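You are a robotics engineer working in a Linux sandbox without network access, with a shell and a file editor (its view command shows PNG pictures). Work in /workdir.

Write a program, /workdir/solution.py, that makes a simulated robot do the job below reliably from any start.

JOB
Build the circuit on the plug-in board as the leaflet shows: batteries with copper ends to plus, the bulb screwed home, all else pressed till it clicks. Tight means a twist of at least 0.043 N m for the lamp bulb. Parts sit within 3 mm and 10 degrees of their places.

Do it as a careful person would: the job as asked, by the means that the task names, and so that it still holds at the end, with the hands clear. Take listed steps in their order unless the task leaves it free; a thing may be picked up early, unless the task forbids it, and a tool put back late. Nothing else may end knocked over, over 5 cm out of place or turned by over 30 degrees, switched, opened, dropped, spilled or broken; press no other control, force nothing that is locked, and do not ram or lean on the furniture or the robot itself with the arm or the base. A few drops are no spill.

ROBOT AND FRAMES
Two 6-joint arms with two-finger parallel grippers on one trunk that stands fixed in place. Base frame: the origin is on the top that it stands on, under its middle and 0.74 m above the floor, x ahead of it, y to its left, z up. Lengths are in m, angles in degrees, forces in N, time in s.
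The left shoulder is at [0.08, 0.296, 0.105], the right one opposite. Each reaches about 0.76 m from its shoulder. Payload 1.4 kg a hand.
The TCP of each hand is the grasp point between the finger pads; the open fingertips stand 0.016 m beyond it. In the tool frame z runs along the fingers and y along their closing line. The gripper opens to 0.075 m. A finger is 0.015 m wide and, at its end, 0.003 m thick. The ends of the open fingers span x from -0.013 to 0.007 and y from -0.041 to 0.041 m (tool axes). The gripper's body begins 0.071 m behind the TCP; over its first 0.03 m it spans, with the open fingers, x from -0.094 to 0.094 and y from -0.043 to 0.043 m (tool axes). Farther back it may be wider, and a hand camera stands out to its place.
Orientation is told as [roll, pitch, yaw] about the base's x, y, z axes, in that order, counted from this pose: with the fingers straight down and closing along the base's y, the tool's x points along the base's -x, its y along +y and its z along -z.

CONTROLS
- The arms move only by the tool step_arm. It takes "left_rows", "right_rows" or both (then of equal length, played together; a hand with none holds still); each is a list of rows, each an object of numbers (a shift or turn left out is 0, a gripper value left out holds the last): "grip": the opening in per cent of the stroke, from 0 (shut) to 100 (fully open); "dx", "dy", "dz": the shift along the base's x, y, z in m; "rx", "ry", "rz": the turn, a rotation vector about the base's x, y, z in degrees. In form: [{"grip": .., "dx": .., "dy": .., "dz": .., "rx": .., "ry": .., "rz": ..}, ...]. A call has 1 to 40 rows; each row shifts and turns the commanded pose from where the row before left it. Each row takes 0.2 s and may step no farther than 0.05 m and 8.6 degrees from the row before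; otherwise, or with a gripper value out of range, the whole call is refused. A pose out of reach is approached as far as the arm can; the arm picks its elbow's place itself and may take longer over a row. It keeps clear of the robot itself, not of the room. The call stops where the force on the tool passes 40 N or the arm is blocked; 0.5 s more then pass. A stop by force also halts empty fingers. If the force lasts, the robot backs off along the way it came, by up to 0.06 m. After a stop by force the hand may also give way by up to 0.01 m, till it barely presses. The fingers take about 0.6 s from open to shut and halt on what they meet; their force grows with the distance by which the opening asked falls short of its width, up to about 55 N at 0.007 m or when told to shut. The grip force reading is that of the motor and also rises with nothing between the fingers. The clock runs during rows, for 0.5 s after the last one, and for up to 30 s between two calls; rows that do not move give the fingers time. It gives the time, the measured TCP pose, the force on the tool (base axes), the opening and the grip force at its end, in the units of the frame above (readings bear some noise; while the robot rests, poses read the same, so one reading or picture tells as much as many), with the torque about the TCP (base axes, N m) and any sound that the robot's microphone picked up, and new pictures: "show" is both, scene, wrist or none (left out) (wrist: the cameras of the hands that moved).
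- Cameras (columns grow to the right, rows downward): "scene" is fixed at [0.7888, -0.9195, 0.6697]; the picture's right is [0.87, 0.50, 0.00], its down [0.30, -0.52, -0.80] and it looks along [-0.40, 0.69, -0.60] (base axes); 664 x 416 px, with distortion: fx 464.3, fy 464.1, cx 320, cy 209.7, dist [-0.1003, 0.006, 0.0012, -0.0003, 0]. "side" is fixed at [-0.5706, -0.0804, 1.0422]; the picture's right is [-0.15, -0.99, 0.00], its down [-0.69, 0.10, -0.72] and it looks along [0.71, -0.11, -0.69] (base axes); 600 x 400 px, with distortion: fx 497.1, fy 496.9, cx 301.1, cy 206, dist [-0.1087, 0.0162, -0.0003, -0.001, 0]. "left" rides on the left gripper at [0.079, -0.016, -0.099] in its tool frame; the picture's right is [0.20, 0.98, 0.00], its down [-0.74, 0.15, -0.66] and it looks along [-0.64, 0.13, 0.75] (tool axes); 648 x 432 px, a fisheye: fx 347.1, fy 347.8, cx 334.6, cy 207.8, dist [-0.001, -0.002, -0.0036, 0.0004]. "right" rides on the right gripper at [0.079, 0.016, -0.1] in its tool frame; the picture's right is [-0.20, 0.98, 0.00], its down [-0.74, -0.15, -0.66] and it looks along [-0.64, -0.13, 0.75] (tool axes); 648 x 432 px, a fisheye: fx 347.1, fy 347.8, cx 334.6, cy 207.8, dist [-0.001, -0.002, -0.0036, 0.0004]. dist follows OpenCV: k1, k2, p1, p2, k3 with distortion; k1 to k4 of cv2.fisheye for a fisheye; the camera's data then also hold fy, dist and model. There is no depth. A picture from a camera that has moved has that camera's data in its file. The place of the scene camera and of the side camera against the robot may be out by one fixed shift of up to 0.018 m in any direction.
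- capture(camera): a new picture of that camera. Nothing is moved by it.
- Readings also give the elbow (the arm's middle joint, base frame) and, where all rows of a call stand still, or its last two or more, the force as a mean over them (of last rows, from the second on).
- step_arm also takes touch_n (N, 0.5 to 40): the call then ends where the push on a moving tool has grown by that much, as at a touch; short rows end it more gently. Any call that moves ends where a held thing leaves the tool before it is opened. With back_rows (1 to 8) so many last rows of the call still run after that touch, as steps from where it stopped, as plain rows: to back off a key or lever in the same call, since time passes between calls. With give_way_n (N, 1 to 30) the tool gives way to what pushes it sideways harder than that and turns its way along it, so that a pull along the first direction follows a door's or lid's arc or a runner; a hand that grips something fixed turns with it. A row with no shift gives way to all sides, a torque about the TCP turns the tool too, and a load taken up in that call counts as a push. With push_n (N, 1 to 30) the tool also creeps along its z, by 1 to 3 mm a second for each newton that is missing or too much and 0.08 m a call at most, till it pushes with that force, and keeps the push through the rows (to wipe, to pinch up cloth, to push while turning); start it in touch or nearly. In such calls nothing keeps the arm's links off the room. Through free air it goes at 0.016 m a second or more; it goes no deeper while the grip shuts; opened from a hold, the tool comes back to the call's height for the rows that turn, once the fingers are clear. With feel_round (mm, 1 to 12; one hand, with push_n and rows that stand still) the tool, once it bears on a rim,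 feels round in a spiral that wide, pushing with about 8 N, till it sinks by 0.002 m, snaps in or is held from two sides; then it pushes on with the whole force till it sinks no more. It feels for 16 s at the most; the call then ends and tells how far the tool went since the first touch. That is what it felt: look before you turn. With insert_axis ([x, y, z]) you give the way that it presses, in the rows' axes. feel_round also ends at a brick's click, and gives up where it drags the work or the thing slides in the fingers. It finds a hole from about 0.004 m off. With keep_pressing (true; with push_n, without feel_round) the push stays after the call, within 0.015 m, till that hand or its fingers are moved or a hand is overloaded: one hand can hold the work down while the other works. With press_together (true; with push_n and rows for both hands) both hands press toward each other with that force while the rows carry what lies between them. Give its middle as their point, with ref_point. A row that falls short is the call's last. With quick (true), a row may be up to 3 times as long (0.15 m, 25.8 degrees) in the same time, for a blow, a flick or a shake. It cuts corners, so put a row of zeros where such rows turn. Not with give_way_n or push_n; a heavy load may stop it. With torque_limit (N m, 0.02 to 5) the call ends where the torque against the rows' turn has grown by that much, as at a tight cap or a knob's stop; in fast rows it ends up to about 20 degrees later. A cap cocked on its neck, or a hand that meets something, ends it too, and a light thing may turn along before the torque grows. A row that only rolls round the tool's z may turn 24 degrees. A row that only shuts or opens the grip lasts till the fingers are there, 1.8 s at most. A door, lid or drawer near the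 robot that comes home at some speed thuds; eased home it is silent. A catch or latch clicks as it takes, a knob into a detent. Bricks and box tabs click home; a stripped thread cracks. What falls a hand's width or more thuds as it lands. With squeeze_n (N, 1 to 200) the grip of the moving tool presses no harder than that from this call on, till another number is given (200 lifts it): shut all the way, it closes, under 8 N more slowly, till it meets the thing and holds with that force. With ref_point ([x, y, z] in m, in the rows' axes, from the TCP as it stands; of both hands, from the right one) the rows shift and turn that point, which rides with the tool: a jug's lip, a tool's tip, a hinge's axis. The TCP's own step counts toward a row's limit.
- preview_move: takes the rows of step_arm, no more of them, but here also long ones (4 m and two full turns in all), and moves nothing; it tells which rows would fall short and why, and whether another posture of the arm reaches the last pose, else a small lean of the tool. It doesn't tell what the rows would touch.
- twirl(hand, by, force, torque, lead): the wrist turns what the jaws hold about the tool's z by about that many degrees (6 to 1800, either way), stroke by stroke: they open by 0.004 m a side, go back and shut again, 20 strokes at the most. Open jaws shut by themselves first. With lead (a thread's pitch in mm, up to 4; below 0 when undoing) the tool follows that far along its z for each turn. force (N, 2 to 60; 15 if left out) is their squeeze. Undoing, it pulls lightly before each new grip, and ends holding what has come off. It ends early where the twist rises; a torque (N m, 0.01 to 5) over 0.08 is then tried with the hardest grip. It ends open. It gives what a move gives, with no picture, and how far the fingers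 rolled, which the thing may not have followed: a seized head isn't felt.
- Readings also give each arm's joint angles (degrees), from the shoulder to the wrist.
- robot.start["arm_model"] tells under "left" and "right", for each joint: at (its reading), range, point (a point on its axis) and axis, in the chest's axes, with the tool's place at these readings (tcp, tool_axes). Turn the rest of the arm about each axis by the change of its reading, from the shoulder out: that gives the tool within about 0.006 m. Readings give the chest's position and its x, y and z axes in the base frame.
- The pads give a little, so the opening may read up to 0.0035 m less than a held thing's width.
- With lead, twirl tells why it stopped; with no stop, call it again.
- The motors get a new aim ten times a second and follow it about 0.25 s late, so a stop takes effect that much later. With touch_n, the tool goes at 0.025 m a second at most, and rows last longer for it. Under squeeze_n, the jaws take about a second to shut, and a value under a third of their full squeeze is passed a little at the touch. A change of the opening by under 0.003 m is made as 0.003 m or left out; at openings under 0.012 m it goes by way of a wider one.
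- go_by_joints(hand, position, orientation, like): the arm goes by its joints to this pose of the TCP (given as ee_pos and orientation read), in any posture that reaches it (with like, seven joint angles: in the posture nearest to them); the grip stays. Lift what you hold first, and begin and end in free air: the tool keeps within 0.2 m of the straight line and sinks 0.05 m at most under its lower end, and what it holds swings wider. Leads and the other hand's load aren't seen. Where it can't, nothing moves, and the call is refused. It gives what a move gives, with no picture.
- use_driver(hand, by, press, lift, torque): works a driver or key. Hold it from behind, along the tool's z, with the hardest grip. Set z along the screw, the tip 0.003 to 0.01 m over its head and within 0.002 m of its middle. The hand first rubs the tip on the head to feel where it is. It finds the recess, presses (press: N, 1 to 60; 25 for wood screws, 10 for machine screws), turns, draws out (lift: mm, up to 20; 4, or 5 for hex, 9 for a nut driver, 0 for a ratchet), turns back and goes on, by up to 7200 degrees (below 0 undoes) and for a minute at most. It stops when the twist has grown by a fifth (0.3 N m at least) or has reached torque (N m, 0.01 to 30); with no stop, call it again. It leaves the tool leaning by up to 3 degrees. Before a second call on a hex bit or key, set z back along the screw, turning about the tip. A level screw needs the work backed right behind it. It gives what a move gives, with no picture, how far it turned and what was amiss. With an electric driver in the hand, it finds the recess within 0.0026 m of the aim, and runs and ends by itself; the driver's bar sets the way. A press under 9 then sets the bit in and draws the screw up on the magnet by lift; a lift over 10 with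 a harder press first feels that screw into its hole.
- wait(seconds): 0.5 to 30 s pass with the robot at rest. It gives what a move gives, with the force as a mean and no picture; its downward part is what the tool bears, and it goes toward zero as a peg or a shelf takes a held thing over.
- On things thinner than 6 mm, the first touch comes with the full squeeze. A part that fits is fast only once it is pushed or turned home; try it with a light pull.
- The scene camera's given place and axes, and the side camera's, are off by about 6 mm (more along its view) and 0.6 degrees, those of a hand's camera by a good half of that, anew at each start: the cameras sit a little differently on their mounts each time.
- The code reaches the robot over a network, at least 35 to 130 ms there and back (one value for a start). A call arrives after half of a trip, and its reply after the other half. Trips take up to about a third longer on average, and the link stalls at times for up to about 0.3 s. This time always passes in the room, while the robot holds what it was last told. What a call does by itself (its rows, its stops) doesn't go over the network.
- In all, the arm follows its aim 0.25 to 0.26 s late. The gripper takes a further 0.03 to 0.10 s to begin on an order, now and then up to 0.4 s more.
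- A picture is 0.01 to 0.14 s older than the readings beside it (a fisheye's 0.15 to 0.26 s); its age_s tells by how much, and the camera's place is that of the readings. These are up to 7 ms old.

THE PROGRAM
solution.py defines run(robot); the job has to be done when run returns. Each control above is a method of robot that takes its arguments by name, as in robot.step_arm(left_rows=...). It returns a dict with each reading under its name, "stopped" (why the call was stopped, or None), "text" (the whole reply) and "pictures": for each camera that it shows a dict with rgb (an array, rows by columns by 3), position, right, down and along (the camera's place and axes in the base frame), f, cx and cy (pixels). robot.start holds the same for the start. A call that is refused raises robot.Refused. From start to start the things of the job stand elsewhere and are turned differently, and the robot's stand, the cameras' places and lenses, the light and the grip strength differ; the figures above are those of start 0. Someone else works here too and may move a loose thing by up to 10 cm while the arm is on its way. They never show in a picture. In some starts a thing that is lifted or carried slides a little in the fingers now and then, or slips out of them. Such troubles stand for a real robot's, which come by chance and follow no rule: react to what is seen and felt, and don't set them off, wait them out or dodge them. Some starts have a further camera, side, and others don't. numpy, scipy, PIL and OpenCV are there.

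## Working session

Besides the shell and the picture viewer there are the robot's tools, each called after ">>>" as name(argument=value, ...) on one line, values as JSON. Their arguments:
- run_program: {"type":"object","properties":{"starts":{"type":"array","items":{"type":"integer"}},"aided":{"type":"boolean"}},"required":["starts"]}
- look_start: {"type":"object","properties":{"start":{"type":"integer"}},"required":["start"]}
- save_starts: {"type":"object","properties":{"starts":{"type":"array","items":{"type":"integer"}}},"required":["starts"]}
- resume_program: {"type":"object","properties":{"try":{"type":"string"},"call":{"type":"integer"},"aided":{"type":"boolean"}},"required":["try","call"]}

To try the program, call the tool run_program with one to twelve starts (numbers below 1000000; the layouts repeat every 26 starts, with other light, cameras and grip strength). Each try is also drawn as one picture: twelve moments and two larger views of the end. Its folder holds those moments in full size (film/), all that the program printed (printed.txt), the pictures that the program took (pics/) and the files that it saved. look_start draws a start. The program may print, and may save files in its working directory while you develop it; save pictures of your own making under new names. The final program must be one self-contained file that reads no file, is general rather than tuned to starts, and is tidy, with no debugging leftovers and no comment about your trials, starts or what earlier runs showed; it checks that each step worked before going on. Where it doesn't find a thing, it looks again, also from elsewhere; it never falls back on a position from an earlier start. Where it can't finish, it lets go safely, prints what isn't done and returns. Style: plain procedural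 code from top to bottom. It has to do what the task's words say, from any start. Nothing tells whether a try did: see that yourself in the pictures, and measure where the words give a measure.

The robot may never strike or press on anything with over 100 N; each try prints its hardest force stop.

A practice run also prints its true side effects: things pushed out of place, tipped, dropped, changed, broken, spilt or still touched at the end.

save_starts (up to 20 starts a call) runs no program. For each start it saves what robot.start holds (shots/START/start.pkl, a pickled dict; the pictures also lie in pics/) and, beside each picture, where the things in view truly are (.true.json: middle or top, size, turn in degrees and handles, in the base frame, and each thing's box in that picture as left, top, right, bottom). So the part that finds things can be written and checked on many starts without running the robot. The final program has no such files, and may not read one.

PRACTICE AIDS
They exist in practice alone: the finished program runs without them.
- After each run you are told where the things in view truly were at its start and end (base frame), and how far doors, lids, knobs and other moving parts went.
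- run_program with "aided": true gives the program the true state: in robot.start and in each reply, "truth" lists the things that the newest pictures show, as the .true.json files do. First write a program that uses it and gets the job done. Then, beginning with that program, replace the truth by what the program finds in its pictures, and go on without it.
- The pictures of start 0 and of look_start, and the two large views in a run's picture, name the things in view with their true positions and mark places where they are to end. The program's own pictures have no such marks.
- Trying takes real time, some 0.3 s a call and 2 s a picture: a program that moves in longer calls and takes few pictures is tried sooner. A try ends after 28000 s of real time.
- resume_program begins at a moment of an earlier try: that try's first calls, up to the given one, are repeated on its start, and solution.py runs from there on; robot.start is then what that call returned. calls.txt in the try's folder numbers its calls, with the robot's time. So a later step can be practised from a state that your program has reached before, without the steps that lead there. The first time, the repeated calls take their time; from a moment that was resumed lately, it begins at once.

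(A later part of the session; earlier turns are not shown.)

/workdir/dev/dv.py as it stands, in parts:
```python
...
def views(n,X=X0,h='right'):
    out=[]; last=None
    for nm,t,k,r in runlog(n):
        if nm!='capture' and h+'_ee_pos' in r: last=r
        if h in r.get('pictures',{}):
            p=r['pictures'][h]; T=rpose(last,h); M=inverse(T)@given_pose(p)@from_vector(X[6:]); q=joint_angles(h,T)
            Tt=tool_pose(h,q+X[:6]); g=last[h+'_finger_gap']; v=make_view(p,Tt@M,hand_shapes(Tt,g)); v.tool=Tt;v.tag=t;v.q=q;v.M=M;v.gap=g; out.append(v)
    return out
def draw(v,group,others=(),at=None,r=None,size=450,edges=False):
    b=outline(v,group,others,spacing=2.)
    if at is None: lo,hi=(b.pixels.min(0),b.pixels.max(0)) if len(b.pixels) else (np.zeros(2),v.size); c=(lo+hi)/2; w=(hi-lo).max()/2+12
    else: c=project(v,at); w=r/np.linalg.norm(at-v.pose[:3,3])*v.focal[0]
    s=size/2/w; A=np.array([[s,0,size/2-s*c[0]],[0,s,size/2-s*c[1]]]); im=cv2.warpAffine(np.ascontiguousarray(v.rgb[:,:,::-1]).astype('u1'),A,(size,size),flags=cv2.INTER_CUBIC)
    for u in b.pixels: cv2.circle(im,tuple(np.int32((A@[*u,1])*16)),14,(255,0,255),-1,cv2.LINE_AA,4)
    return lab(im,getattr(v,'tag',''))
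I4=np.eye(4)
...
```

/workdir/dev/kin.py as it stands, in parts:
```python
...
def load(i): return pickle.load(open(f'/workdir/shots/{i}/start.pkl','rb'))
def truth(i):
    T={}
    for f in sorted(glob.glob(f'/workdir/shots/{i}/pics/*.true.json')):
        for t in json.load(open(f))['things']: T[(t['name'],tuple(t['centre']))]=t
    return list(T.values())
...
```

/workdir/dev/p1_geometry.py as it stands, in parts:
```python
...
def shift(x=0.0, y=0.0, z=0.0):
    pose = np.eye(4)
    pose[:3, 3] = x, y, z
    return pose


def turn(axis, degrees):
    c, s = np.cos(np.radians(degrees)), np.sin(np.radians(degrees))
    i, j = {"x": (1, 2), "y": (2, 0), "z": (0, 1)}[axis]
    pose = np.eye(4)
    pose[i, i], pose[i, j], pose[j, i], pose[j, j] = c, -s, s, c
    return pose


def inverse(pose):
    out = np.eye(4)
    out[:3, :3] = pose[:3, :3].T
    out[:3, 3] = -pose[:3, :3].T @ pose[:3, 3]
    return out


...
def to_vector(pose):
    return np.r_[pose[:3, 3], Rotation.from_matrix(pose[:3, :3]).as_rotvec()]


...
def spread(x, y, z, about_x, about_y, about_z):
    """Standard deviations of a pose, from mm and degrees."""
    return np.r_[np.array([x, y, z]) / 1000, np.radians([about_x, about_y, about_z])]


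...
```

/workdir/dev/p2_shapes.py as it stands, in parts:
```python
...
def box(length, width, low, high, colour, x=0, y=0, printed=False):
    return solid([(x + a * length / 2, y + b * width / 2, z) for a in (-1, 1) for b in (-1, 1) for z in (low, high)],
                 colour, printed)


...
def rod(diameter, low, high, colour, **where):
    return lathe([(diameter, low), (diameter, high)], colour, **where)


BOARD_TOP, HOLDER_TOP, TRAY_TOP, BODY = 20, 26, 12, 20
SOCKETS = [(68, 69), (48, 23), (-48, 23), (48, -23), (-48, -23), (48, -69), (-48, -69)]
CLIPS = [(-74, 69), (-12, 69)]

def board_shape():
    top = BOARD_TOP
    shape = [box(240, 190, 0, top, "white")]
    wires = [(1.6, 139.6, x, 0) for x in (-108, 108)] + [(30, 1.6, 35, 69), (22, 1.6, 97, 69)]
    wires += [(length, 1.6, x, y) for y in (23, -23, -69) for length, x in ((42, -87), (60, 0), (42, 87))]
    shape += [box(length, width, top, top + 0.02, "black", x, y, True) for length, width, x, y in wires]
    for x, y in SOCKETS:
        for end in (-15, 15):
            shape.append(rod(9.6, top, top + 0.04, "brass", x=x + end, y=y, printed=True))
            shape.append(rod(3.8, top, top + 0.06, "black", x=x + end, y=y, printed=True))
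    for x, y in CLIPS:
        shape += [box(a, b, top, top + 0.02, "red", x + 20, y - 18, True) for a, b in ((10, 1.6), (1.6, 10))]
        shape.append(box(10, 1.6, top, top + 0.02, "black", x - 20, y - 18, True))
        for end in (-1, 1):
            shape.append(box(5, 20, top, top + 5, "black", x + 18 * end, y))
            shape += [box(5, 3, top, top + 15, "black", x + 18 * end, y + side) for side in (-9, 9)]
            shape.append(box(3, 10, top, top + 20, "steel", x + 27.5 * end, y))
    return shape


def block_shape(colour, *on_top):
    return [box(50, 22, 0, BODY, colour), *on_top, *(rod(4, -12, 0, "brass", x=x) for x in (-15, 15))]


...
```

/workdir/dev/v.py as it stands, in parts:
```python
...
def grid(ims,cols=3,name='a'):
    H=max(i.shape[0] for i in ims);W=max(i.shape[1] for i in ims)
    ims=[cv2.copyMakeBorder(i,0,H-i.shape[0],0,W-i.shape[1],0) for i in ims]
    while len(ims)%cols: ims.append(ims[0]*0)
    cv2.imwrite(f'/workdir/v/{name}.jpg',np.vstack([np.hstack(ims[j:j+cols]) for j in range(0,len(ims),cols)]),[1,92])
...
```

```bash
cd /workdir && cat dev/dv.py dev/x_base.py dev/x_two.py dev/e3.py dev/v.py dev/kin.py dev/t2.py
```

```text
# dev helpers on top of the parts
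import glob,pickle,time
for f in sorted(glob.glob('/workdir/dev/p[0-9]_*.py')): exec(compile(open(f).read(),f,'exec'))
from v import grid,lab,up,log as runlog
np.set_printoptions(precision=4,suppress=True,linewidth=170)
U=np.array([1e3,1e3,1e3,57.3,57.3,57.3])
def rpose(r,h):
    T=shift(*r[h+'_ee_pos']); T[:3,:3]=Rotation.from_euler('xyz',r[h+'_orientation'],degrees=True).as_matrix(); return T@FINGERS_DOWN
X0=np.array([2.1405,0.4502,-0.0379,0.1803,3.5667,-4.8143,0.0009,0.0006,-0.0023,0.0003,0.0041,0.0034])
def views(n,X=X0,h='right'):
    out=[]; last=None
    for nm,t,k,r in runlog(n):
        if nm!='capture' and h+'_ee_pos' in r: last=r
        if h in r.get('pictures',{}):
            p=r['pictures'][h]; T=rpose(last,h); M=inverse(T)@given_pose(p)@from_vector(X[6:]); q=joint_angles(h,T)
            Tt=tool_pose(h,q+X[:6]); g=last[h+'_finger_gap']; v=make_view(p,Tt@M,hand_shapes(Tt,g)); v.tool=Tt;v.tag=t;v.q=q;v.M=M;v.gap=g; out.append(v)
    return out
def draw(v,group,others=(),at=None,r=None,size=450,edges=False):
    b=outline(v,group,others,spacing=2.)
    if at is None: lo,hi=(b.pixels.min(0),b.pixels.max(0)) if len(b.pixels) else (np.zeros(2),v.size); c=(lo+hi)/2; w=(hi-lo).max()/2+12
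    else: c=project(v,at); w=r/np.linalg.norm(at-v.pose[:3,3])*v.focal[0]
    s=size/2/w; A=np.array([[s,0,size/2-s*c[0]],[0,s,size/2-s*c[1]]]); im=cv2.warpAffine(np.ascontiguousarray(v.rgb[:,:,::-1]).astype('u1'),A,(size,size),flags=cv2.INTER_CUBIC)
    for u in b.pixels: cv2.circle(im,tuple(np.int32((A@[*u,1])*16)),14,(255,0,255),-1,cv2.LINE_AA,4)
    return lab(im,getattr(v,'tag',''))
I4=np.eye(4)
def cost(v,T,shape,doubt,others=(),reaches=(3,2)):
    r=fit(v,T,[(I4,shape)],doubt,others,reaches); b=outline(v,[(r.pose,shape)],others,spacing=1.5)
    if len(b.points)<5: return 0,0,r.pose
    o,s=find_edges(v,b,2.5); w=np.clip((s-.15)/.3,0,1); return (w*np.minimum(o*o,2.)+(1-w)*2).sum(),len(o),r.pose
def tune(make,P,vs,T,doubt,others=(),steps=(1,.5,.25),first=(10,6,3,2)):
    P=dict(P); Ts=[fit(v,T,[(I4,make(**P))],doubt,others,first).pose for v in vs]
    def tot(P):
        sh=make(**P); o=[cost(v,t,sh,doubt,others) for v,t in zip(vs,Ts)]; return sum(a[0] for a in o)/sum(a[1] for a in o),[a[2] for a in o]
    best,Ts=tot(P)
    for st in steps:
        for k in P:
            for sg in (1,-1):
                moved=False
                while True:
                    Q=dict(P);Q[k]+=sg*st; c,t=tot(Q)
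                    if c<best-1e-4: best,P,moved=c,Q,True; tn=t
                    else: break
                if moved: Ts=tn; break
    print('%.3f'%best,P); print(np.round([to_vector(inverse(T)@t)*U for t in Ts],1)); return P,Ts
import numpy as np, pickle, cv2, time
from scipy.spatial.transform import Rotation as Rot
np.set_printoptions(precision=4,suppress=True,linewidth=160)
R0=np.diag([-1.,1,-1])
def rv(v): return Rot.from_rotvec(np.asarray(v,float)).as_matrix()
def lg(R): return Rot.from_matrix(R).as_rotvec()
def Rz(d): return rv([0,0,np.radians(d)])
def Ry(d): return rv([0,np.radians(d),0])
def Rx(d): return rv([np.radians(d),0,0])
def pose(r,h): return np.array(r[h+'_ee_pos'],float), Rot.from_euler('xyz',r[h+'_orientation'],degrees=True).as_matrix()@R0
def tool(yaw,tilt=0,lean=0): return Rz(yaw)@Rx(lean)@Ry(-tilt)@R0
LOG=[]
class S: pass
G=S()
def init(robot):
    G.robot=robot; G.r=robot.start; G.cmd={h:pose(G.r,h) for h in ('left','right')}
def call(name,tag='',**kw):
    r=getattr(G.robot,name)(**kw)
    LOG.append((name,tag,kw,r))
    if name not in('capture','preview_move'): G.r=r
    return r
def save(): pickle.dump(LOG,open('log.pkl','wb'))
def rows_to(p0,Ra,p,R,v=.03,w=7,nmin=1):
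    d=np.array(p)-p0; a=np.degrees(lg(R@Ra.T))
    n=max(nmin,int(np.ceil(max(np.linalg.norm(d)/v,np.linalg.norm(a)/w))))
    return [dict(dx=d[0]/n,dy=d[1]/n,dz=d[2]/n,rx=a[0]/n,ry=a[1]/n,rz=a[2]/n) for _ in range(n)]
def rep(h,tag='',tgt=None):
    r=G.r; p,R=pose(r,h)
    s=''
    if tgt is not None: s='err %s %s'%(np.round((p-tgt[0])*1000,1),np.round(np.degrees(lg(R@tgt[1].T)),1))
    print(tag,'t=%.1f'%r['time_s'],p,r[h+'_orientation'],s,'F',r[h+'_force'],'gap',r[h+'_finger_gap'],r['stopped'] or '',r.get('sound',''))
def go(h,p,R,tag='',grip=None,v=.03,fromcmd=True,**kw):
    p=np.array(p,float)
    rows=rows_to(*(G.cmd[h] if fromcmd else pose(G.r,h)),p,R,v)
    if grip is not None: rows[0]['grip']=grip
    r=call('step_arm',tag,**{h+'_rows':rows},**kw)
    G.cmd[h]=(p,R); rep(h,tag,(p,R)); return r
def cap(c,tag=''): return call('capture',tag,camera=c)
LO=np.array([-148,-88,2,-88,2,-118.]);HI=np.array([173,118,175,88,178,118.])
SIDE={'left':1.,'right':-1.}
def joints(r,h): return np.delete(np.array(r[h+'_joint angles'],float),2)
def chain(h,q):
    s=-SIDE[h]; A=Rz(s*q[0]); sh=np.array([.06,.3*SIDE[h],.105])+A@[.02,0,0]
    A=A@Ry(q[1]); el=sh+A@[0,0,.264]
    A=A@Ry(q[2]-90); j4=el+A@[.245,0,.06]
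    A=A@Ry(q[3]); w=j4+A@[.074,0,0]
    A=A@Rz(-s*(q[4]-90))@Rx(s*q[5])@Ry(90)
    return w+A@[.044,0,.1663],A,(sh,el,j4,w)
def fk(h,q): return chain(h,q)[:2]
def ik(h,p,R):
    s=-SIDE[h]; w=np.array(p)-R@[.044,0,.1663]-[.06,.3*SIDE[h],.105]
    az=np.degrees(np.arctan2(w[1],w[0])); A=Rz(-az); w=A@w; R=A@R; z=R[:,2]
    pit=np.degrees(np.arctan2(-z[2],z[0])); sw=np.degrees(np.arcsin(np.clip(z[1],-1,1)))
    M=Rz(-sw)@Ry(-pit)@R@Ry(-90); roll=np.degrees(np.arctan2(M[2,1],M[1,1]))
    j=w-[.02,0,0]-Ry(pit)@[.074,0,0]; d=np.hypot(j[0],j[2]); l1=.264;l2=np.hypot(.245,.06)
    c=(d*d-l1*l1-l2*l2)/(2*l1*l2)
    if abs(c)>1: return None
    b=np.arccos(c); q2=np.degrees(np.arctan2(j[0],j[2])-np.arctan2(l2*np.sin(b),l1+l2*c)); q3=np.degrees(b+np.arctan2(.06,.245))
    return np.array([s*az,q2,q3,pit-q2-q3+90,90-s*sw,s*roll])
def margin(q): return -99 if q is None else min((q-LO).min(),(HI-q).min())
def goj(h,p,R,tag='',grip=None,**kw):
    q1=ik(h,p,R)
    if margin(q1)<1: print(tag,'UNREACHABLE',q1); return
    q0=ik(h,*G.cmd[h]); 
    for n in range(1,200):
        P=[fk(h,q0+(q1-q0)*k/n) for k in range(n+1)]
        rows=[rows_to(*P[k],*P[k+1],v=.04,w=8) for k in range(n)]
        if max(map(len,rows))==1: break
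    rows=[r[0] for r in rows]
    if grip is not None: rows[0]['grip']=grip
    for k in range(0,len(rows),40): r=call('step_arm',tag,**{h+'_rows':rows[k:k+40]},**kw)
    G.cmd[h]=(np.array(p,float),R); rep(h,tag,G.cmd[h]); 
    for k in r:
        if 'reach' in k: print('   ',k,r[k])
    return r
import sys; sys.path.insert(0,'/workdir/dev')
from cam import *
import ba
X=np.array([2.1405,0.4502,-0.0379,0.1803,3.5667,-4.8143,0.0009,0.0006,-0.0023,0.0003,0.0041,0.0034])
h='right'
def toread(T):
    q=ik(h,T[:3,3],T[:3,:3]); return fk(h,q-X[:6])
def true(): return T_(*fk(h,ik(h,*pose(G.r,h))+X[:6])[::-1])
def brief(tag):
    r=G.r; extra={k:v for k,v in r.items() if not k.startswith(('left_','right_','chest','right joints')) and k not in('text','pictures','truth','time_s','stopped')}
    print(tag,'t=%.1f'%r['time_s'],np.round(true()[:3,3]*1000,1),'F',r[h+'_force'],r[h+'_ft_torque'],'gap',r[h+'_finger_gap'],r[h+'_gripper_force'],r['stopped'] or '',extra or '')
def rep(h,tag='',tgt=None): pass
def move(T,tag='',fine=0,line=False,**kw):
    p,R=toread(T)
    (go if line else goj)(h,p,R,tag,**kw)
    for i in range(fine):
        pm,Rm=pose(G.r,h); e=p-pm
        if np.linalg.norm(e)<.0005: break
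        go(h,G.cmd[h][0]+e,R@Rm.T@G.cmd[h][1],tag)
    brief(tag)
def step(tag,rows,**kw):
    r=call('step_arm',tag,right_rows=rows,**kw); brief(tag)
    d=sum(np.array([w.get('dx',0),w.get('dy',0),w.get('dz',0)]) for w in rows)
    G.cmd[h]=(G.cmd[h][0]+d,G.cmd[h][1]) if not r['stopped'] and 'push_n' not in kw else pose(r,h)
    return r
def look(B,tag):
    p=cap(h,tag)['pictures'][h]; Tm=T_(*pose(G.r,h)[::-1]); M=inv(Tm)@campose(p)@tw(X[6:]); C=true()@M
    p=dict(p,position=C[:3,3],right=C[:3,0],down=C[:3,1],along=C[:3,2])
    o=ba.pnp(p,B); Bn=C@inv(o[0]); print('look',len(o[1]),o[3],np.round(untw(inv(B)@Bn)*[1e3,1e3,1e3,57,57,57],1)); return Bn
def UP(z): return T_(p=[0,0,z])
def run(robot):
    init(robot)
    try:
        B=T_(Rz(-59.33),[.3741,-.1958,0])
        goj(h,[.30,-.3,.14],tool(0),'mid')
        K=T_(Rz(-47),[.142,-.126,.026]); g=T_(tool(180,0),[0,0,.019])
        move(UP(.07)@K@g,'pre',grip=60); cap(h,'pre')
        move(UP(.02)@K@g,'pre2',fine=3,line=True); cap(h,'pre2')
        move(K@g,'at',fine=3,line=True); cap(h,'at')
        step('close',[dict(grip=0)]); cap(h,'closed'); print(G.r['text'])
        move(UP(.02)@K@g,'lift',line=True,v=.004); cap(h,'lift')
        move(UP(.07)@K@g,'lift',line=True); cap(h,'lift2'); cap('scene','lift2')
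        g2=T_(tool(0,0),[0,0,.019]); S=T_(p=[-.048,.023,.02])
        goj(h,[.27,-.15,.13],tool(30),'mid')
        move(UP(.06)@B@S@g2,'over',fine=2); B=look(B,'over')
        move(UP(.018)@B@S@g2,'low',fine=4,line=True); B=look(B,'low')
        move(UP(.016)@B@S@g2,'low',fine=4,line=True)
        for i in range(11): step('dn',[dict(dz=-.001)]*2)
        cap(h,'dn')
        r=step('push',[{}]*10,push_n=12); print(r['text'])
        r=step('push',[{}]*10,push_n=25); cap(h,'pushed')
        step('open',[dict(grip=50)]); cap(h,'open')
        step('up',[dict(dz=.02)]*3); cap(h,'up')
    finally: save()
import cv2,numpy as np,pickle,glob
def bgr(p): return np.ascontiguousarray(p['rgb'][:,:,::-1])
def grid(ims,cols=3,name='a'):
    H=max(i.shape[0] for i in ims);W=max(i.shape[1] for i in ims)
    ims=[cv2.copyMakeBorder(i,0,H-i.shape[0],0,W-i.shape[1],0) for i in ims]
    while len(ims)%cols: ims.append(ims[0]*0)
    cv2.imwrite(f'/workdir/v/{name}.jpg',np.vstack([np.hstack(ims[j:j+cols]) for j in range(0,len(ims),cols)]),[1,92])
def lab(im,t):
    im=im.copy(); cv2.putText(im,str(t),(4,16),0,.55,(0,0,0),3); cv2.putText(im,str(t),(4,16),0,.55,(255,255,255),1); return im
def up(im,f): return cv2.resize(im,None,fx=f,fy=f,interpolation=cv2.INTER_CUBIC)
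def log(n): return pickle.load(open(glob.glob(f'/workdir/runs/{n:03d}_*/log.pkl')[0],'rb'))
def pics(L): return [(t,c,p) for n,t,k,r in L for c,p in r.get('pictures',{}).items()]
import numpy as np, pickle, json, glob
from scipy.spatial.transform import Rotation as Rot
R0=np.diag([-1.,1,-1])
def rv(v): return Rot.from_rotvec(np.asarray(v,float)).as_matrix()
def load(i): return pickle.load(open(f'/workdir/shots/{i}/start.pkl','rb'))
def truth(i):
    T={}
    for f in sorted(glob.glob(f'/workdir/shots/{i}/pics/*.true.json')):
        for t in json.load(open(f))['things']: T[(t['name'],tuple(t['centre']))]=t
    return list(T.values())
def fk(m,q,chest=(0,0,.105)):
    T=np.eye(4);T[:3,3]=chest; out=[]
    for a,p,q0,qq in zip(m['axis'],m['point'],m['at'],q):
        a=np.array(a);p=np.array(p)
        out.append((T[:3,:3]@p+T[:3,3],T[:3,:3]@a))
        if np.linalg.norm(a)<.5: continue
        R=rv(a/np.linalg.norm(a)*np.radians(qq-q0)); S=np.eye(4);S[:3,:3]=R;S[:3,3]=p-R@p
        T=T@S
    S=np.eye(4);S[:3,:3]=np.array(m['tool_axes']).T;S[:3,3]=m['tcp']
    return T@S,out
from dv import *
V={v.tag:v for v in views(6)}
B=shift(.3741,-.1958)@turn('z',-59.33)
def mk(slab,wire,ring,hole,post,py,pw,seat,plate,px,pt):
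    top=20; shape = [box(240, 190, top-slab, top, "white"),box(238,188,-2,top-slab,'black')]
    wires = [(wire, 139.6, x, 0) for x in (-108, 108)] + [(30, wire, 35, 69), (22, wire, 97, 69)]
    wires += [(length, wire, x, y) for y in (23, -23, -69) for length, x in ((42, -87), (60, 0), (42, 87))]
    shape += [box(length, width, top, top + 0.02, "black", x, y, True) for length, width, x, y in wires]
    for x, y in SOCKETS:
        for end in (-15, 15):
            shape.append(rod(ring, top, top + 0.04, "brass", x=x + end, y=y, printed=True))
            shape.append(rod(hole, top, top + 0.06, "black", x=x + end, y=y, printed=True))
    for x, y in CLIPS:
        for end in (-1, 1):
            shape.append(box(5, 2*py+pw, top, top + seat, "black", x + 18 * end, y))
            shape += [box(5, pw, top, top + post, "black", x + 18 * end, y + side) for side in (-py, py)]
            shape.append(box(pt, 10, top, top + plate, "steel", x + px * end, y))
    return shape
vs=[V[t] for t in ('C-59','C-20','C31','C110','s','motor43')]
P,Ts=tune(mk,dict(slab=14,wire=1.6,ring=9.6,hole=3.8,post=13,py=9,pw=3,seat=4,plate=18,px=27.5,pt=2),vs,B,spread(3,3,3,1,1,1),steps=(1,.4),first=(5,3,2))
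grid([draw(v,[(t,mk(**P))],at=carry(t,[-.04,.069,.03] if v.tag[0]=='C' else [-.1,-.02,.01]),r=.055 if v.tag[0]=='C' else .1,size=600) for v,t in zip(vs,Ts) if v.tag in('C-20','C31','motor43')],3)
```

View /workdir/v/a.jpg

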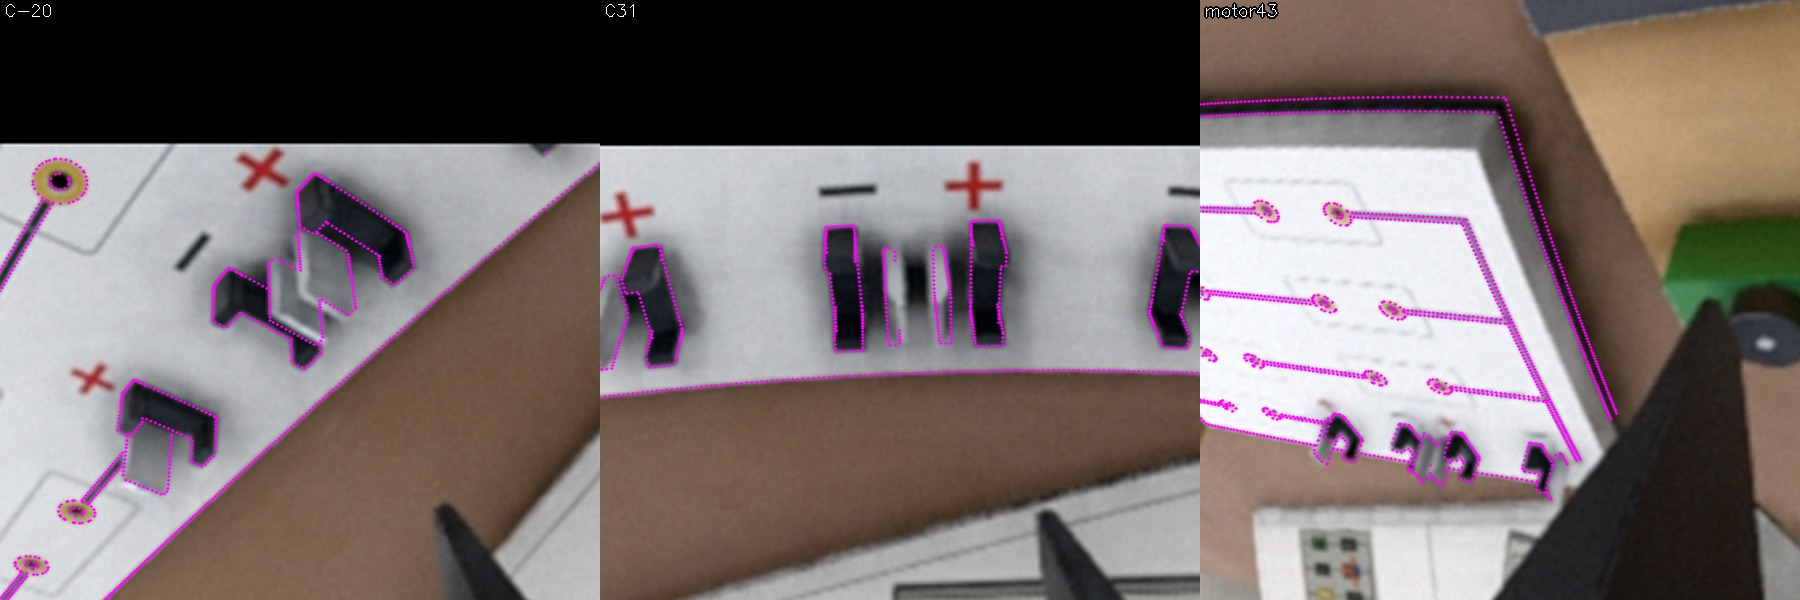

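```bash
cd /workdir/dev && python -c "
from kin import *
for t in truth(0): print({k:v for k,v in t.items() if k!='box'})
"; cat ../runs/007_start0/printed.txt | head -60; ls ../runs/007_start0
```

```text
{'name': 'circuit board', 'centre': [0.374, -0.196, 0.02], 'size': [0.24, 0.19, 0.04], 'yaw': -59.0, 'tilt': 0, 'foot_top_z': [0.0, 0.04]}
{'name': 'battery', 'centre': [0.623, -0.493, 0.023], 'size': [0.048, 0.014, 0.014], 'yaw': -63.0, 'tilt': 9, 'foot_top_z': [0.015, 0.031]}
{'name': 'battery', 'centre': [0.663, -0.473, 0.023], 'size': [0.048, 0.014, 0.014], 'yaw': -63.0, 'tilt': 9, 'foot_top_z': [0.015, 0.031]}
{'name': 'switch block', 'centre': [0.552, -0.417, 0.035], 'size': [0.05, 0.022, 0.041], 'yaw': -45.0, 'tilt': 0, 'foot_top_z': [0.014, 0.055]}
{'name': 'link block', 'centre': [0.142, -0.126, 0.03], 'size': [0.05, 0.022, 0.032], 'yaw': -47.0, 'tilt': 0, 'foot_top_z': [0.014, 0.046]}
{'name': 'lamp block', 'centre': [0.495, -0.36, 0.036], 'size': [0.05, 0.022, 0.043], 'yaw': -45.0, 'tilt': 0, 'foot_top_z': [0.014, 0.057]}
{'name': 'motor block', 'centre': [0.127, -0.044, 0.048], 'size': [0.05, 0.022, 0.068], 'yaw': -47.0, 'tilt': 0, 'foot_top_z': [0.014, 0.082]}
{'name': 'link block', 'centre': [0.552, -0.304, 0.03], 'size': [0.05, 0.022, 0.032], 'yaw': -45.0, 'tilt': 0, 'foot_top_z': [0.014, 0.046]}
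{'name': 'link block', 'centre': [0.609, -0.36, 0.03], 'size': [0.05, 0.022, 0.032], 'yaw': -45.0, 'tilt': 0, 'foot_top_z': [0.014, 0.046]}
{'name': 'buzzer block', 'centre': [0.208, -0.064, 0.035], 'size': [0.05, 0.022, 0.041], 'yaw': -47.0, 'tilt': 0, 'foot_top_z': [0.014, 0.055]}
{'name': 'lamp bulb', 'centre': [0.212, 0.105, 0.03], 'size': [0.02, 0.019, 0.035], 'yaw': -38.0, 'tilt': 0, 'foot_top_z': [0.012, 0.047]}
{'name': 'toy propeller', 'centre': [0.249, 0.145, 0.023], 'size': [0.047, 0.052, 0.022], 'yaw': -38.0, 'tilt': 0, 'foot_top_z': [0.012, 0.034]}
{'name': 'bulb holder', 'centre': [0.234, 0.133, 0.011], 'size': [0.07, 0.11, 0.021], 'yaw': -38.0, 'tilt': 0, 'foot_top_z': [0.0, 0.021]}
{'name': 'leaflet', 'centre': [0.618, -0.042, 0.133], 'size': [0.42, 0.193, 0.265], 'yaw': -37.0, 'tilt': 0, 'foot_top_z': [0.0, 0.265]}
{'name': 'small block holder', 'centre': [0.151, -0.07, 0.013], 'size': [0.144, 0.144, 0.026], 'yaw': -47.0, 'tilt': 0, 'foot_top_z': [0.0, 0.026]}
pre t=6.8 [ 142.7 -127.7  115.4] F [-1.6, -2.4, -3.0] [0.03, -0.02, -0.03] gap 0.045 0.0  
pre2 t=10.4 [ 141.6 -126.7   63.8] F [-0.5, 1.6, -1.3] [-0.01, 0.01, 0.03] gap 0.045 0.0  
at t=13.8 [ 142.  -125.9   46.4] F [-1.3, -2.0, 6.5] [0.16, -0.13, 0.03] gap 0.0448 0.1  
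close t=15.5 [ 142.6 -125.3   46.5] F [0.1, -0.2, 6.3] [0.03, 0.0, 0.0] gap 0.0212 55.0  
time_s: 15.5
left_ee_pos: [0.3875, 0.2206, 0.1236]
left_orientation: [0.0, 1.3, 0.0]
left_force: [-0.5, 0.4, -0.2]
left_mean force: [-0.01, 0.14, -0.17]
left_ft_torque: [-0.04, 0.01, 0.01]
left_finger_gap: 0.075
left_gripper_force: 0.0
left_joint angles: [11.9, 25.5, 0.0, 73.7, 82.0, 89.7, 12.0]
left_elbow: [0.1911, 0.272, 0.3427]
right_ee_pos: [0.1365, -0.127, 0.0457]
right_orientation: [1.6, -2.9, 126.4]
right_force: [0.1, -0.2, 6.3]
right_mean force: [-0.93, -0.05, 6.74]
right_ft_torque: [0.03, 0.0, 0.0]
right_finger_gap: 0.0212
right_gripper_force: 55.0
right_joint angles: [73.9, -10.5, 0.0, 132.0, 58.1, 86.7, -52.5]
right_elbow: [0.0521, -0.3271, 0.365]
right joints allow a turn about the tool's z of: [190.0, -60.0]
chest position: [0.0001, -0.0001, 0.1049]
chest axes: [[1.0, 0.0, 0.0], [0.0, 1.0, 0.0], [0.0, 0.0, 1.0]]
lift t=17.6 [ 142.4 -126.5   64. ] F [-0.2, 3.3, 0.7] [-0.03, -0.04, -0.06] gap 0.0212 54.4  
lift t=18.8 [ 141.8 -127.3  113.5] F [1.1, -1.7, -2.2] [0.08, -0.02, 0.01] gap 0.0212 55.6  
over t=27.1 [ 370.2 -142.4   99. ] F [0.7, 0.9, -0.4] [0.03, 0.01, 0.02] gap 0.0212 55.1  
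look 7 0.05448739664556529 [-0.4 -0.2  1.   0.1  0.4  0.5]
low t=29.2 [ 368.9 -142.9   58.5] F [-0.1, -0.5, 1.1] [-0.01, 0.02, -0.04] gap 0.0212 55.4  
look 7 0.09004267624048952 [-0.5 -0.6 -0.3 -0.  -0.   0. ]
low t=33.5 [ 368.4 -141.6   55.6] F [-0.1, -1.0, -1.1] [-0.01, -0.05, 0.05] gap 0.0212 54.7  
dn t=34.5 [ 368.7 -141.7   55.4] F [1.1, -0.6, -0.1] [-0.01, 0.05, 0.02] gap 0.0212 54.3  
dn t=35.6 [ 368.9 -141.7   54.8] F [0.3, -0.1, -0.3] [-0.02, 0.0, -0.01] gap 0.0212 54.8  
dn t=36.6 [ 368.2 -142.1   52.6] F [5.1, 0.8, 1.3] [-0.01, 0.06, 0.04] gap 0.0212 54.9  
dn t=37.6 [ 368.4 -142.    50.9] F [0.2, -0.5, 0.5] [-0.04, 0.01, 0.03] gap 0.0212 55.0  
dn t=38.7 [ 368.4 -141.8   49.8] F [0.7, 0.2, 0.0] [0.0, -0.04, -0.02] gap 0.0212 54.8  
dn t=39.7 [ 368.4 -141.8   49.7] F [0.3, 0.1, 2.4] [-0.05, -0.03, -0.01] gap 0.0212 55.3  
dn t=40.7 [ 368.4 -141.7   49.6] F [1.5, -0.5, 4.5] [-0.09, 0.03, 0.02] gap 0.0212 54.9  
dn t=41.7 [ 368.3 -141.4   49.4] F [4.7, 0.9, 6.9] [-0.08, 0.09, 0.02] gap 0.0212 54.8  
dn t=42.8 [ 368.3 -141.4   49.3] F [4.9, -1.0, 7.0] [-0.06, 0.12, 0.02] gap 0.0212 54.5  
dn t=43.9 [ 368.3 -141.6   49.2] F [2.9, 0.0, 8.2] [-0.08, 0.09, 0.01] gap 0.0212 54.7  
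dn t=44.9 [ 368.2 -141.6   48.9] F [3.0, 0.0, 8.3] [-0.11, 0.15, -0.01] gap 0.0212 54.4  
push t=47.6 [ 367.7 -141.6   48.4] F [-1.2, -2.9, 11.4] [-0.09, 0.09, 0.02] gap 0.0212 54.9  
time_s: 47.6
left_ee_pos: [0.3875, 0.2206, 0.1236]
left_orientation: [0.0, 1.3, 0.0]
left_force: [-0.3, 0.6, -0.4]
left_mean force: [0.04, -0.01, -0.21]
left_ft_torque: [0.03, 0.01, -0.02]
left_finger_gap: 0.075
left_gripper_force: 0.0
left_joint angles: [12.0, 25.5, 0.0, 73.7, 82.0, 89.7, 12.0]
left_elbow: [0.1911, 0.272, 0.3427]
right_ee_pos: [0.3745, -0.1416, 0.0541]
right_orientation: [2.2, 4.2, -66.1]
right_force: [-1.2, -2.9, 11.4]
right_mean force: [2.15, -1.86, 12.11]
right_ft_torque: [-0.09, 0.09, 0.02]
calls.txt
film
film.png
log.pkl
pics
printed.txt
solution.py
```

```bash
cd /workdir/dev && tail -n 8 ../runs/007_start0/printed.txt && python - <<'E'
import re
s=open('p2_shapes.py').read()
a=s.index('def board_shape'); b=s.index('def block_shape')
s=s[:a]+'''def board_shape():
    top = BOARD_TOP
    shape = [box(240, 190, top - 15, top, "white"), box(236, 186, 0, top - 15, "black")]
    wires = [(2, 140, x, 0) for x in (-108, 108)] + [(30, 2, 35, 69), (22, 2, 97, 69)]
    wires += [(length, 2, x, y) for y in (23, -23, -69) for length, x in ((42, -87), (60, 0), (42, 87))]
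    shape += [box(length, width, top, top + 0.02, "black", x, y, True) for length, width, x, y in wires]
    for x, y in SOCKETS:
        for end in (-15, 15):
            shape.append(rod(9.6, top, top + 0.04, "brass", x=x + end, y=y, printed=True))
            shape.append(rod(3.4, top, top + 0.06, "black", x=x + end, y=y, printed=True))
    for x, y in CLIPS:
        shape += [box(a, b, top, top + 0.02, "red", x + 20, y - 18, True) for a, b in ((10, 1.6), (1.6, 10))]
        shape.append(box(10, 1.6, top, top + 0.02, "black", x - 20, y - 18, True))
        for end in (-1, 1):
            shape.append(box(5, 21, top, top + 4.4, "black", x + 18 * end, y))
            shape += [box(5, 3, top, top + 11, "black", x + 18 * end, y + side) for side in (-9, 9)]
            shape.append(box(2, 10, top, top + 17, "steel", x + 26.5 * end, y))
    return shape


'''+s[b:]
open('p2_shapes.py','w').write(s)
E
cat > t3.py <<'E'
from dv import *
from kin import truth,load
V=views(6); print([v.tag for v in V])
print(set((tuple(t['foot_top_z']),t['name']) for i in range(26) for t in truth(i) if t['name'] in('circuit board','leaflet','bulb holder')))
print(set(str(load(i)['arm_model']['right']['point'][1])+str(load(i)['chest position']) for i in range(26)))
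E
python t3.py
```

```text
right_joint angles: [17.5, 18.1, 0.0, 100.8, 59.4, 85.5, 83.7]
right_elbow: [0.157, -0.2691, 0.3561]
right joints allow a turn about the tool's z of: [30.0, -210.0]
chest position: [0.0001, -0.0001, 0.1049]
chest axes: [[1.0, 0.0, 0.0001], [0.0, 1.0, -0.0001], [-0.0001, 0.0001, 1.0]]
push t=50.3 [ 367.4 -141.5   46.9] F [-0.6, -4.5, 24.0] [-0.25, 0.3, 0.03] gap 0.0212 55.1  
open t=51.2 [ 369.1 -140.3   36.4] F [-2.2, -3.5, 16.3] [-0.41, 0.37, 0.06] gap 0.0372 0.7  
up t=52.6 [ 368.  -140.3   62.8] F [-0.9, -1.5, -1.6] [0.04, -0.02, 0.06] gap 0.0372 0.1  
['B-80', 'B-59', 'B-20', 'B10', 'B31', 'B70', 'B100', 'C-59', 'C-20', 'C31', 'C70', 'C110', 's', 's0_4', 's0_8', 's0_4', 's0_0', 's1_4', 's1_8', 's1_4', 's1_0', 's2_4', 's2_8', 's2_4', 's2_0', 'g60', 'g30', 'g20', 'g0', 'g100', 'motor0', 'motor43', 'motor90', 'motor133', 'buz0', 'buz43', 'buz90', 'buz133', 'link0', 'link43', 'link90', 'link133', 'bulb20', 'bulb52', 'bulb90', 'bulb130', 'prop20', 'prop52', 'prop90', 'prop130', 'lamp-100', 'lamp-45', 'lamp0', 'lamp45', 'sw-45', 'sw0', 'sw45', 'bat-30', 'bat0']
{((0.0, 0.265), 'leaflet'), ((0.0, 0.04), 'circuit board'), ((0.0, 0.021), 'bulb holder')}
{'[0.08, -0.2999, 0.0][0.0001, 0.0001, 0.1051]', '[0.0797, -0.2965, 0.0][-0.0, 0.0003, 0.1049]', '[0.0693, -0.3177, 0.0][0.0, -0.0001, 0.1051]', '[0.08, -0.2998, 0.0][-0.0001, -0.0, 0.1051]', '[0.0694, -0.3177, 0.0][0.0001, 0.0, 0.1051]', '[0.0694, -0.3177, 0.0][-0.0, -0.0, 0.105]', '[0.0796, -0.2961, 0.0][0.0001, -0.0, 0.1052]', '[0.0694, -0.3177, 0.0][-0.0, -0.0, 0.1049]', '[0.08, -0.2998, 0.0][0.0, -0.0, 0.1049]', '[0.0695, -0.3176, 0.0][0.0001, 0.0002, 0.105]', '[0.0714, -0.3164, 0.0][-0.0, -0.0002, 0.1051]', '[0.0714, -0.3164, 0.0][0.0001, -0.0001, 0.1051]', '[0.0694, -0.3177, 0.0][0.0001, -0.0001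, 0.1049]', '[0.0712, -0.3166, 0.0][-0.0001, -0.0, 0.1051]', '[0.0693, -0.3177, 0.0][-0.0, -0.0001, 0.1049]', '[0.08, -0.2999, 0.0][-0.0, -0.0001, 0.105]', '[0.08, -0.2998, 0.0][0.0002, -0.0, 0.1049]', '[0.08, -0.2998, 0.0][-0.0, 0.0001, 0.105]', '[0.0694, -0.3177, 0.0][0.0002, 0.0001, 0.105]', '[0.08, -0.2998, 0.0][-0.0001, -0.0, 0.1048]', '[0.0711, -0.3166, 0.0][0.0, 0.0, 0.1051]', '[0.07, -0.3173, 0.0][-0.0001, -0.0003, 0.105]', '[0.0694, -0.3176, 0.0][-0.0002, 0.0, 0.105]', '[0.0796, -0.2961, 0.0][-0.0001, 0.0, 0.105]', '[0.08, -0.2999, 0.0][0.0001, 0.0, 0.1048]', '[0.0694, -0.3177, 0.0][-0.0, -0.0, 0.1051]'}
```

```bash
cd /workdir/dev && cat > t3.py <<'E'
from dv import *
V={v.tag:v for v in views(6)}
def P(x,y,z,yaw): return shift(x,y,z)@turn('z',yaw)
TH={'motor':P(.127,-.044,.026,-47),'buzzer':P(.208,-.064,.026,-47),'link':P(.142,-.126,.026,-47),'lamp':P(.495,-.36,.026,-45),'switch':P(.552,-.417,.026,-45),
'bulb':P(.212,.105,.012,-38),'propeller':P(.234,.133,.012,-38)@shift(0,.018),'battery':P(.623,-.493,.023,-63),'small holder':P(.151,-.07,0,-47),'bulb holder':P(.234,.133,0,-38),'battery holder':P(.643,-.483,0,-63),'large holder':P(.552,-.3605,0,-45)}
if __name__=='__main__':
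  ims=[]
  for n,tags in (('motor',['motor0','motor90']),('buzzer',['buz0','buz90']),('link',['link0','link90']),('lamp',['lamp-100','lamp45']),('switch',['sw-45','sw45']),('bulb',['bulb20','bulb130']),('propeller',['prop20','prop130']),('battery',['bat-30','bat0'])):
    for t in tags:
        v=V[t]; oth=[(TH[k],SHAPES[k]) for k in TH if k!=n]
        r=fit(v,TH[n],[(I4,SHAPES[n])],spread(5,5,3,1,1,3),oth,(16,10,6,3,2))
        print(n,t,np.round(to_vector(inverse(TH[n])@r.pose)*U,1),round(r.share,2),r.count)
        ims.append(draw(v,[(r.pose,SHAPES[n])],oth,size=400))
  grid(ims,4)
E
python t3.py
```

```text
motor motor0 [-1.3  7.5 -0.9  0.6  1.  -0.4] 0.7 158
motor motor90 [-10.5   3.3  -0.1   0.2   0.5  -0.1] 0.81 172
buzzer buz0 [-1.8  3.7  1.5 -0.2  0.7  2.6] 0.47 184
buzzer buz90 [-7.3  1.5  1.1 -0.5 -0.  -2.8] 0.46 166
link link0 [ 1.4  7.7 -4.1 -1.9 -0.1 -1.3] 0.84 128
link link90 [-9.   3.7 -0.1 -0.8  0.3 -0.3] 0.82 122
lamp lamp-100 [ 5.  -2.2 -5.4  0.1 -0.3 -1.4] 0.82 72
lamp lamp45 [ 1.4  1.6 -4.8 -0.2  0.   0. ] 0.82 100
switch sw-45 [ 8.6  0.3 -8.5  0.1  1.2 -0.3] 0.69 159
switch sw45 [ 0.8  2.  -6.  -0.7 -0.2 -0.3] 0.62 124
bulb bulb20 [-7.9  1.4  9.9 -0.3 -0.  -0.2] 0.75 95
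bulb bulb130 [-2.7 -2.5  1.8  0.1 -0.1  0. ] 0.3 61
propeller prop20 [-6.6  4.2  6.6  0.3  0.5  0.1] 0.43 127
propeller prop130 [ 1.  -1.3 -0.3  0.   0.   0. ] 0.16 44
battery bat-30 [ 0.9  4.6 -2.5  0.   0.3  0.1] 0.58 106
battery bat0 [ 2.6  4.9 -4.7 -0.   0.  -1.6] 0.73 101
```

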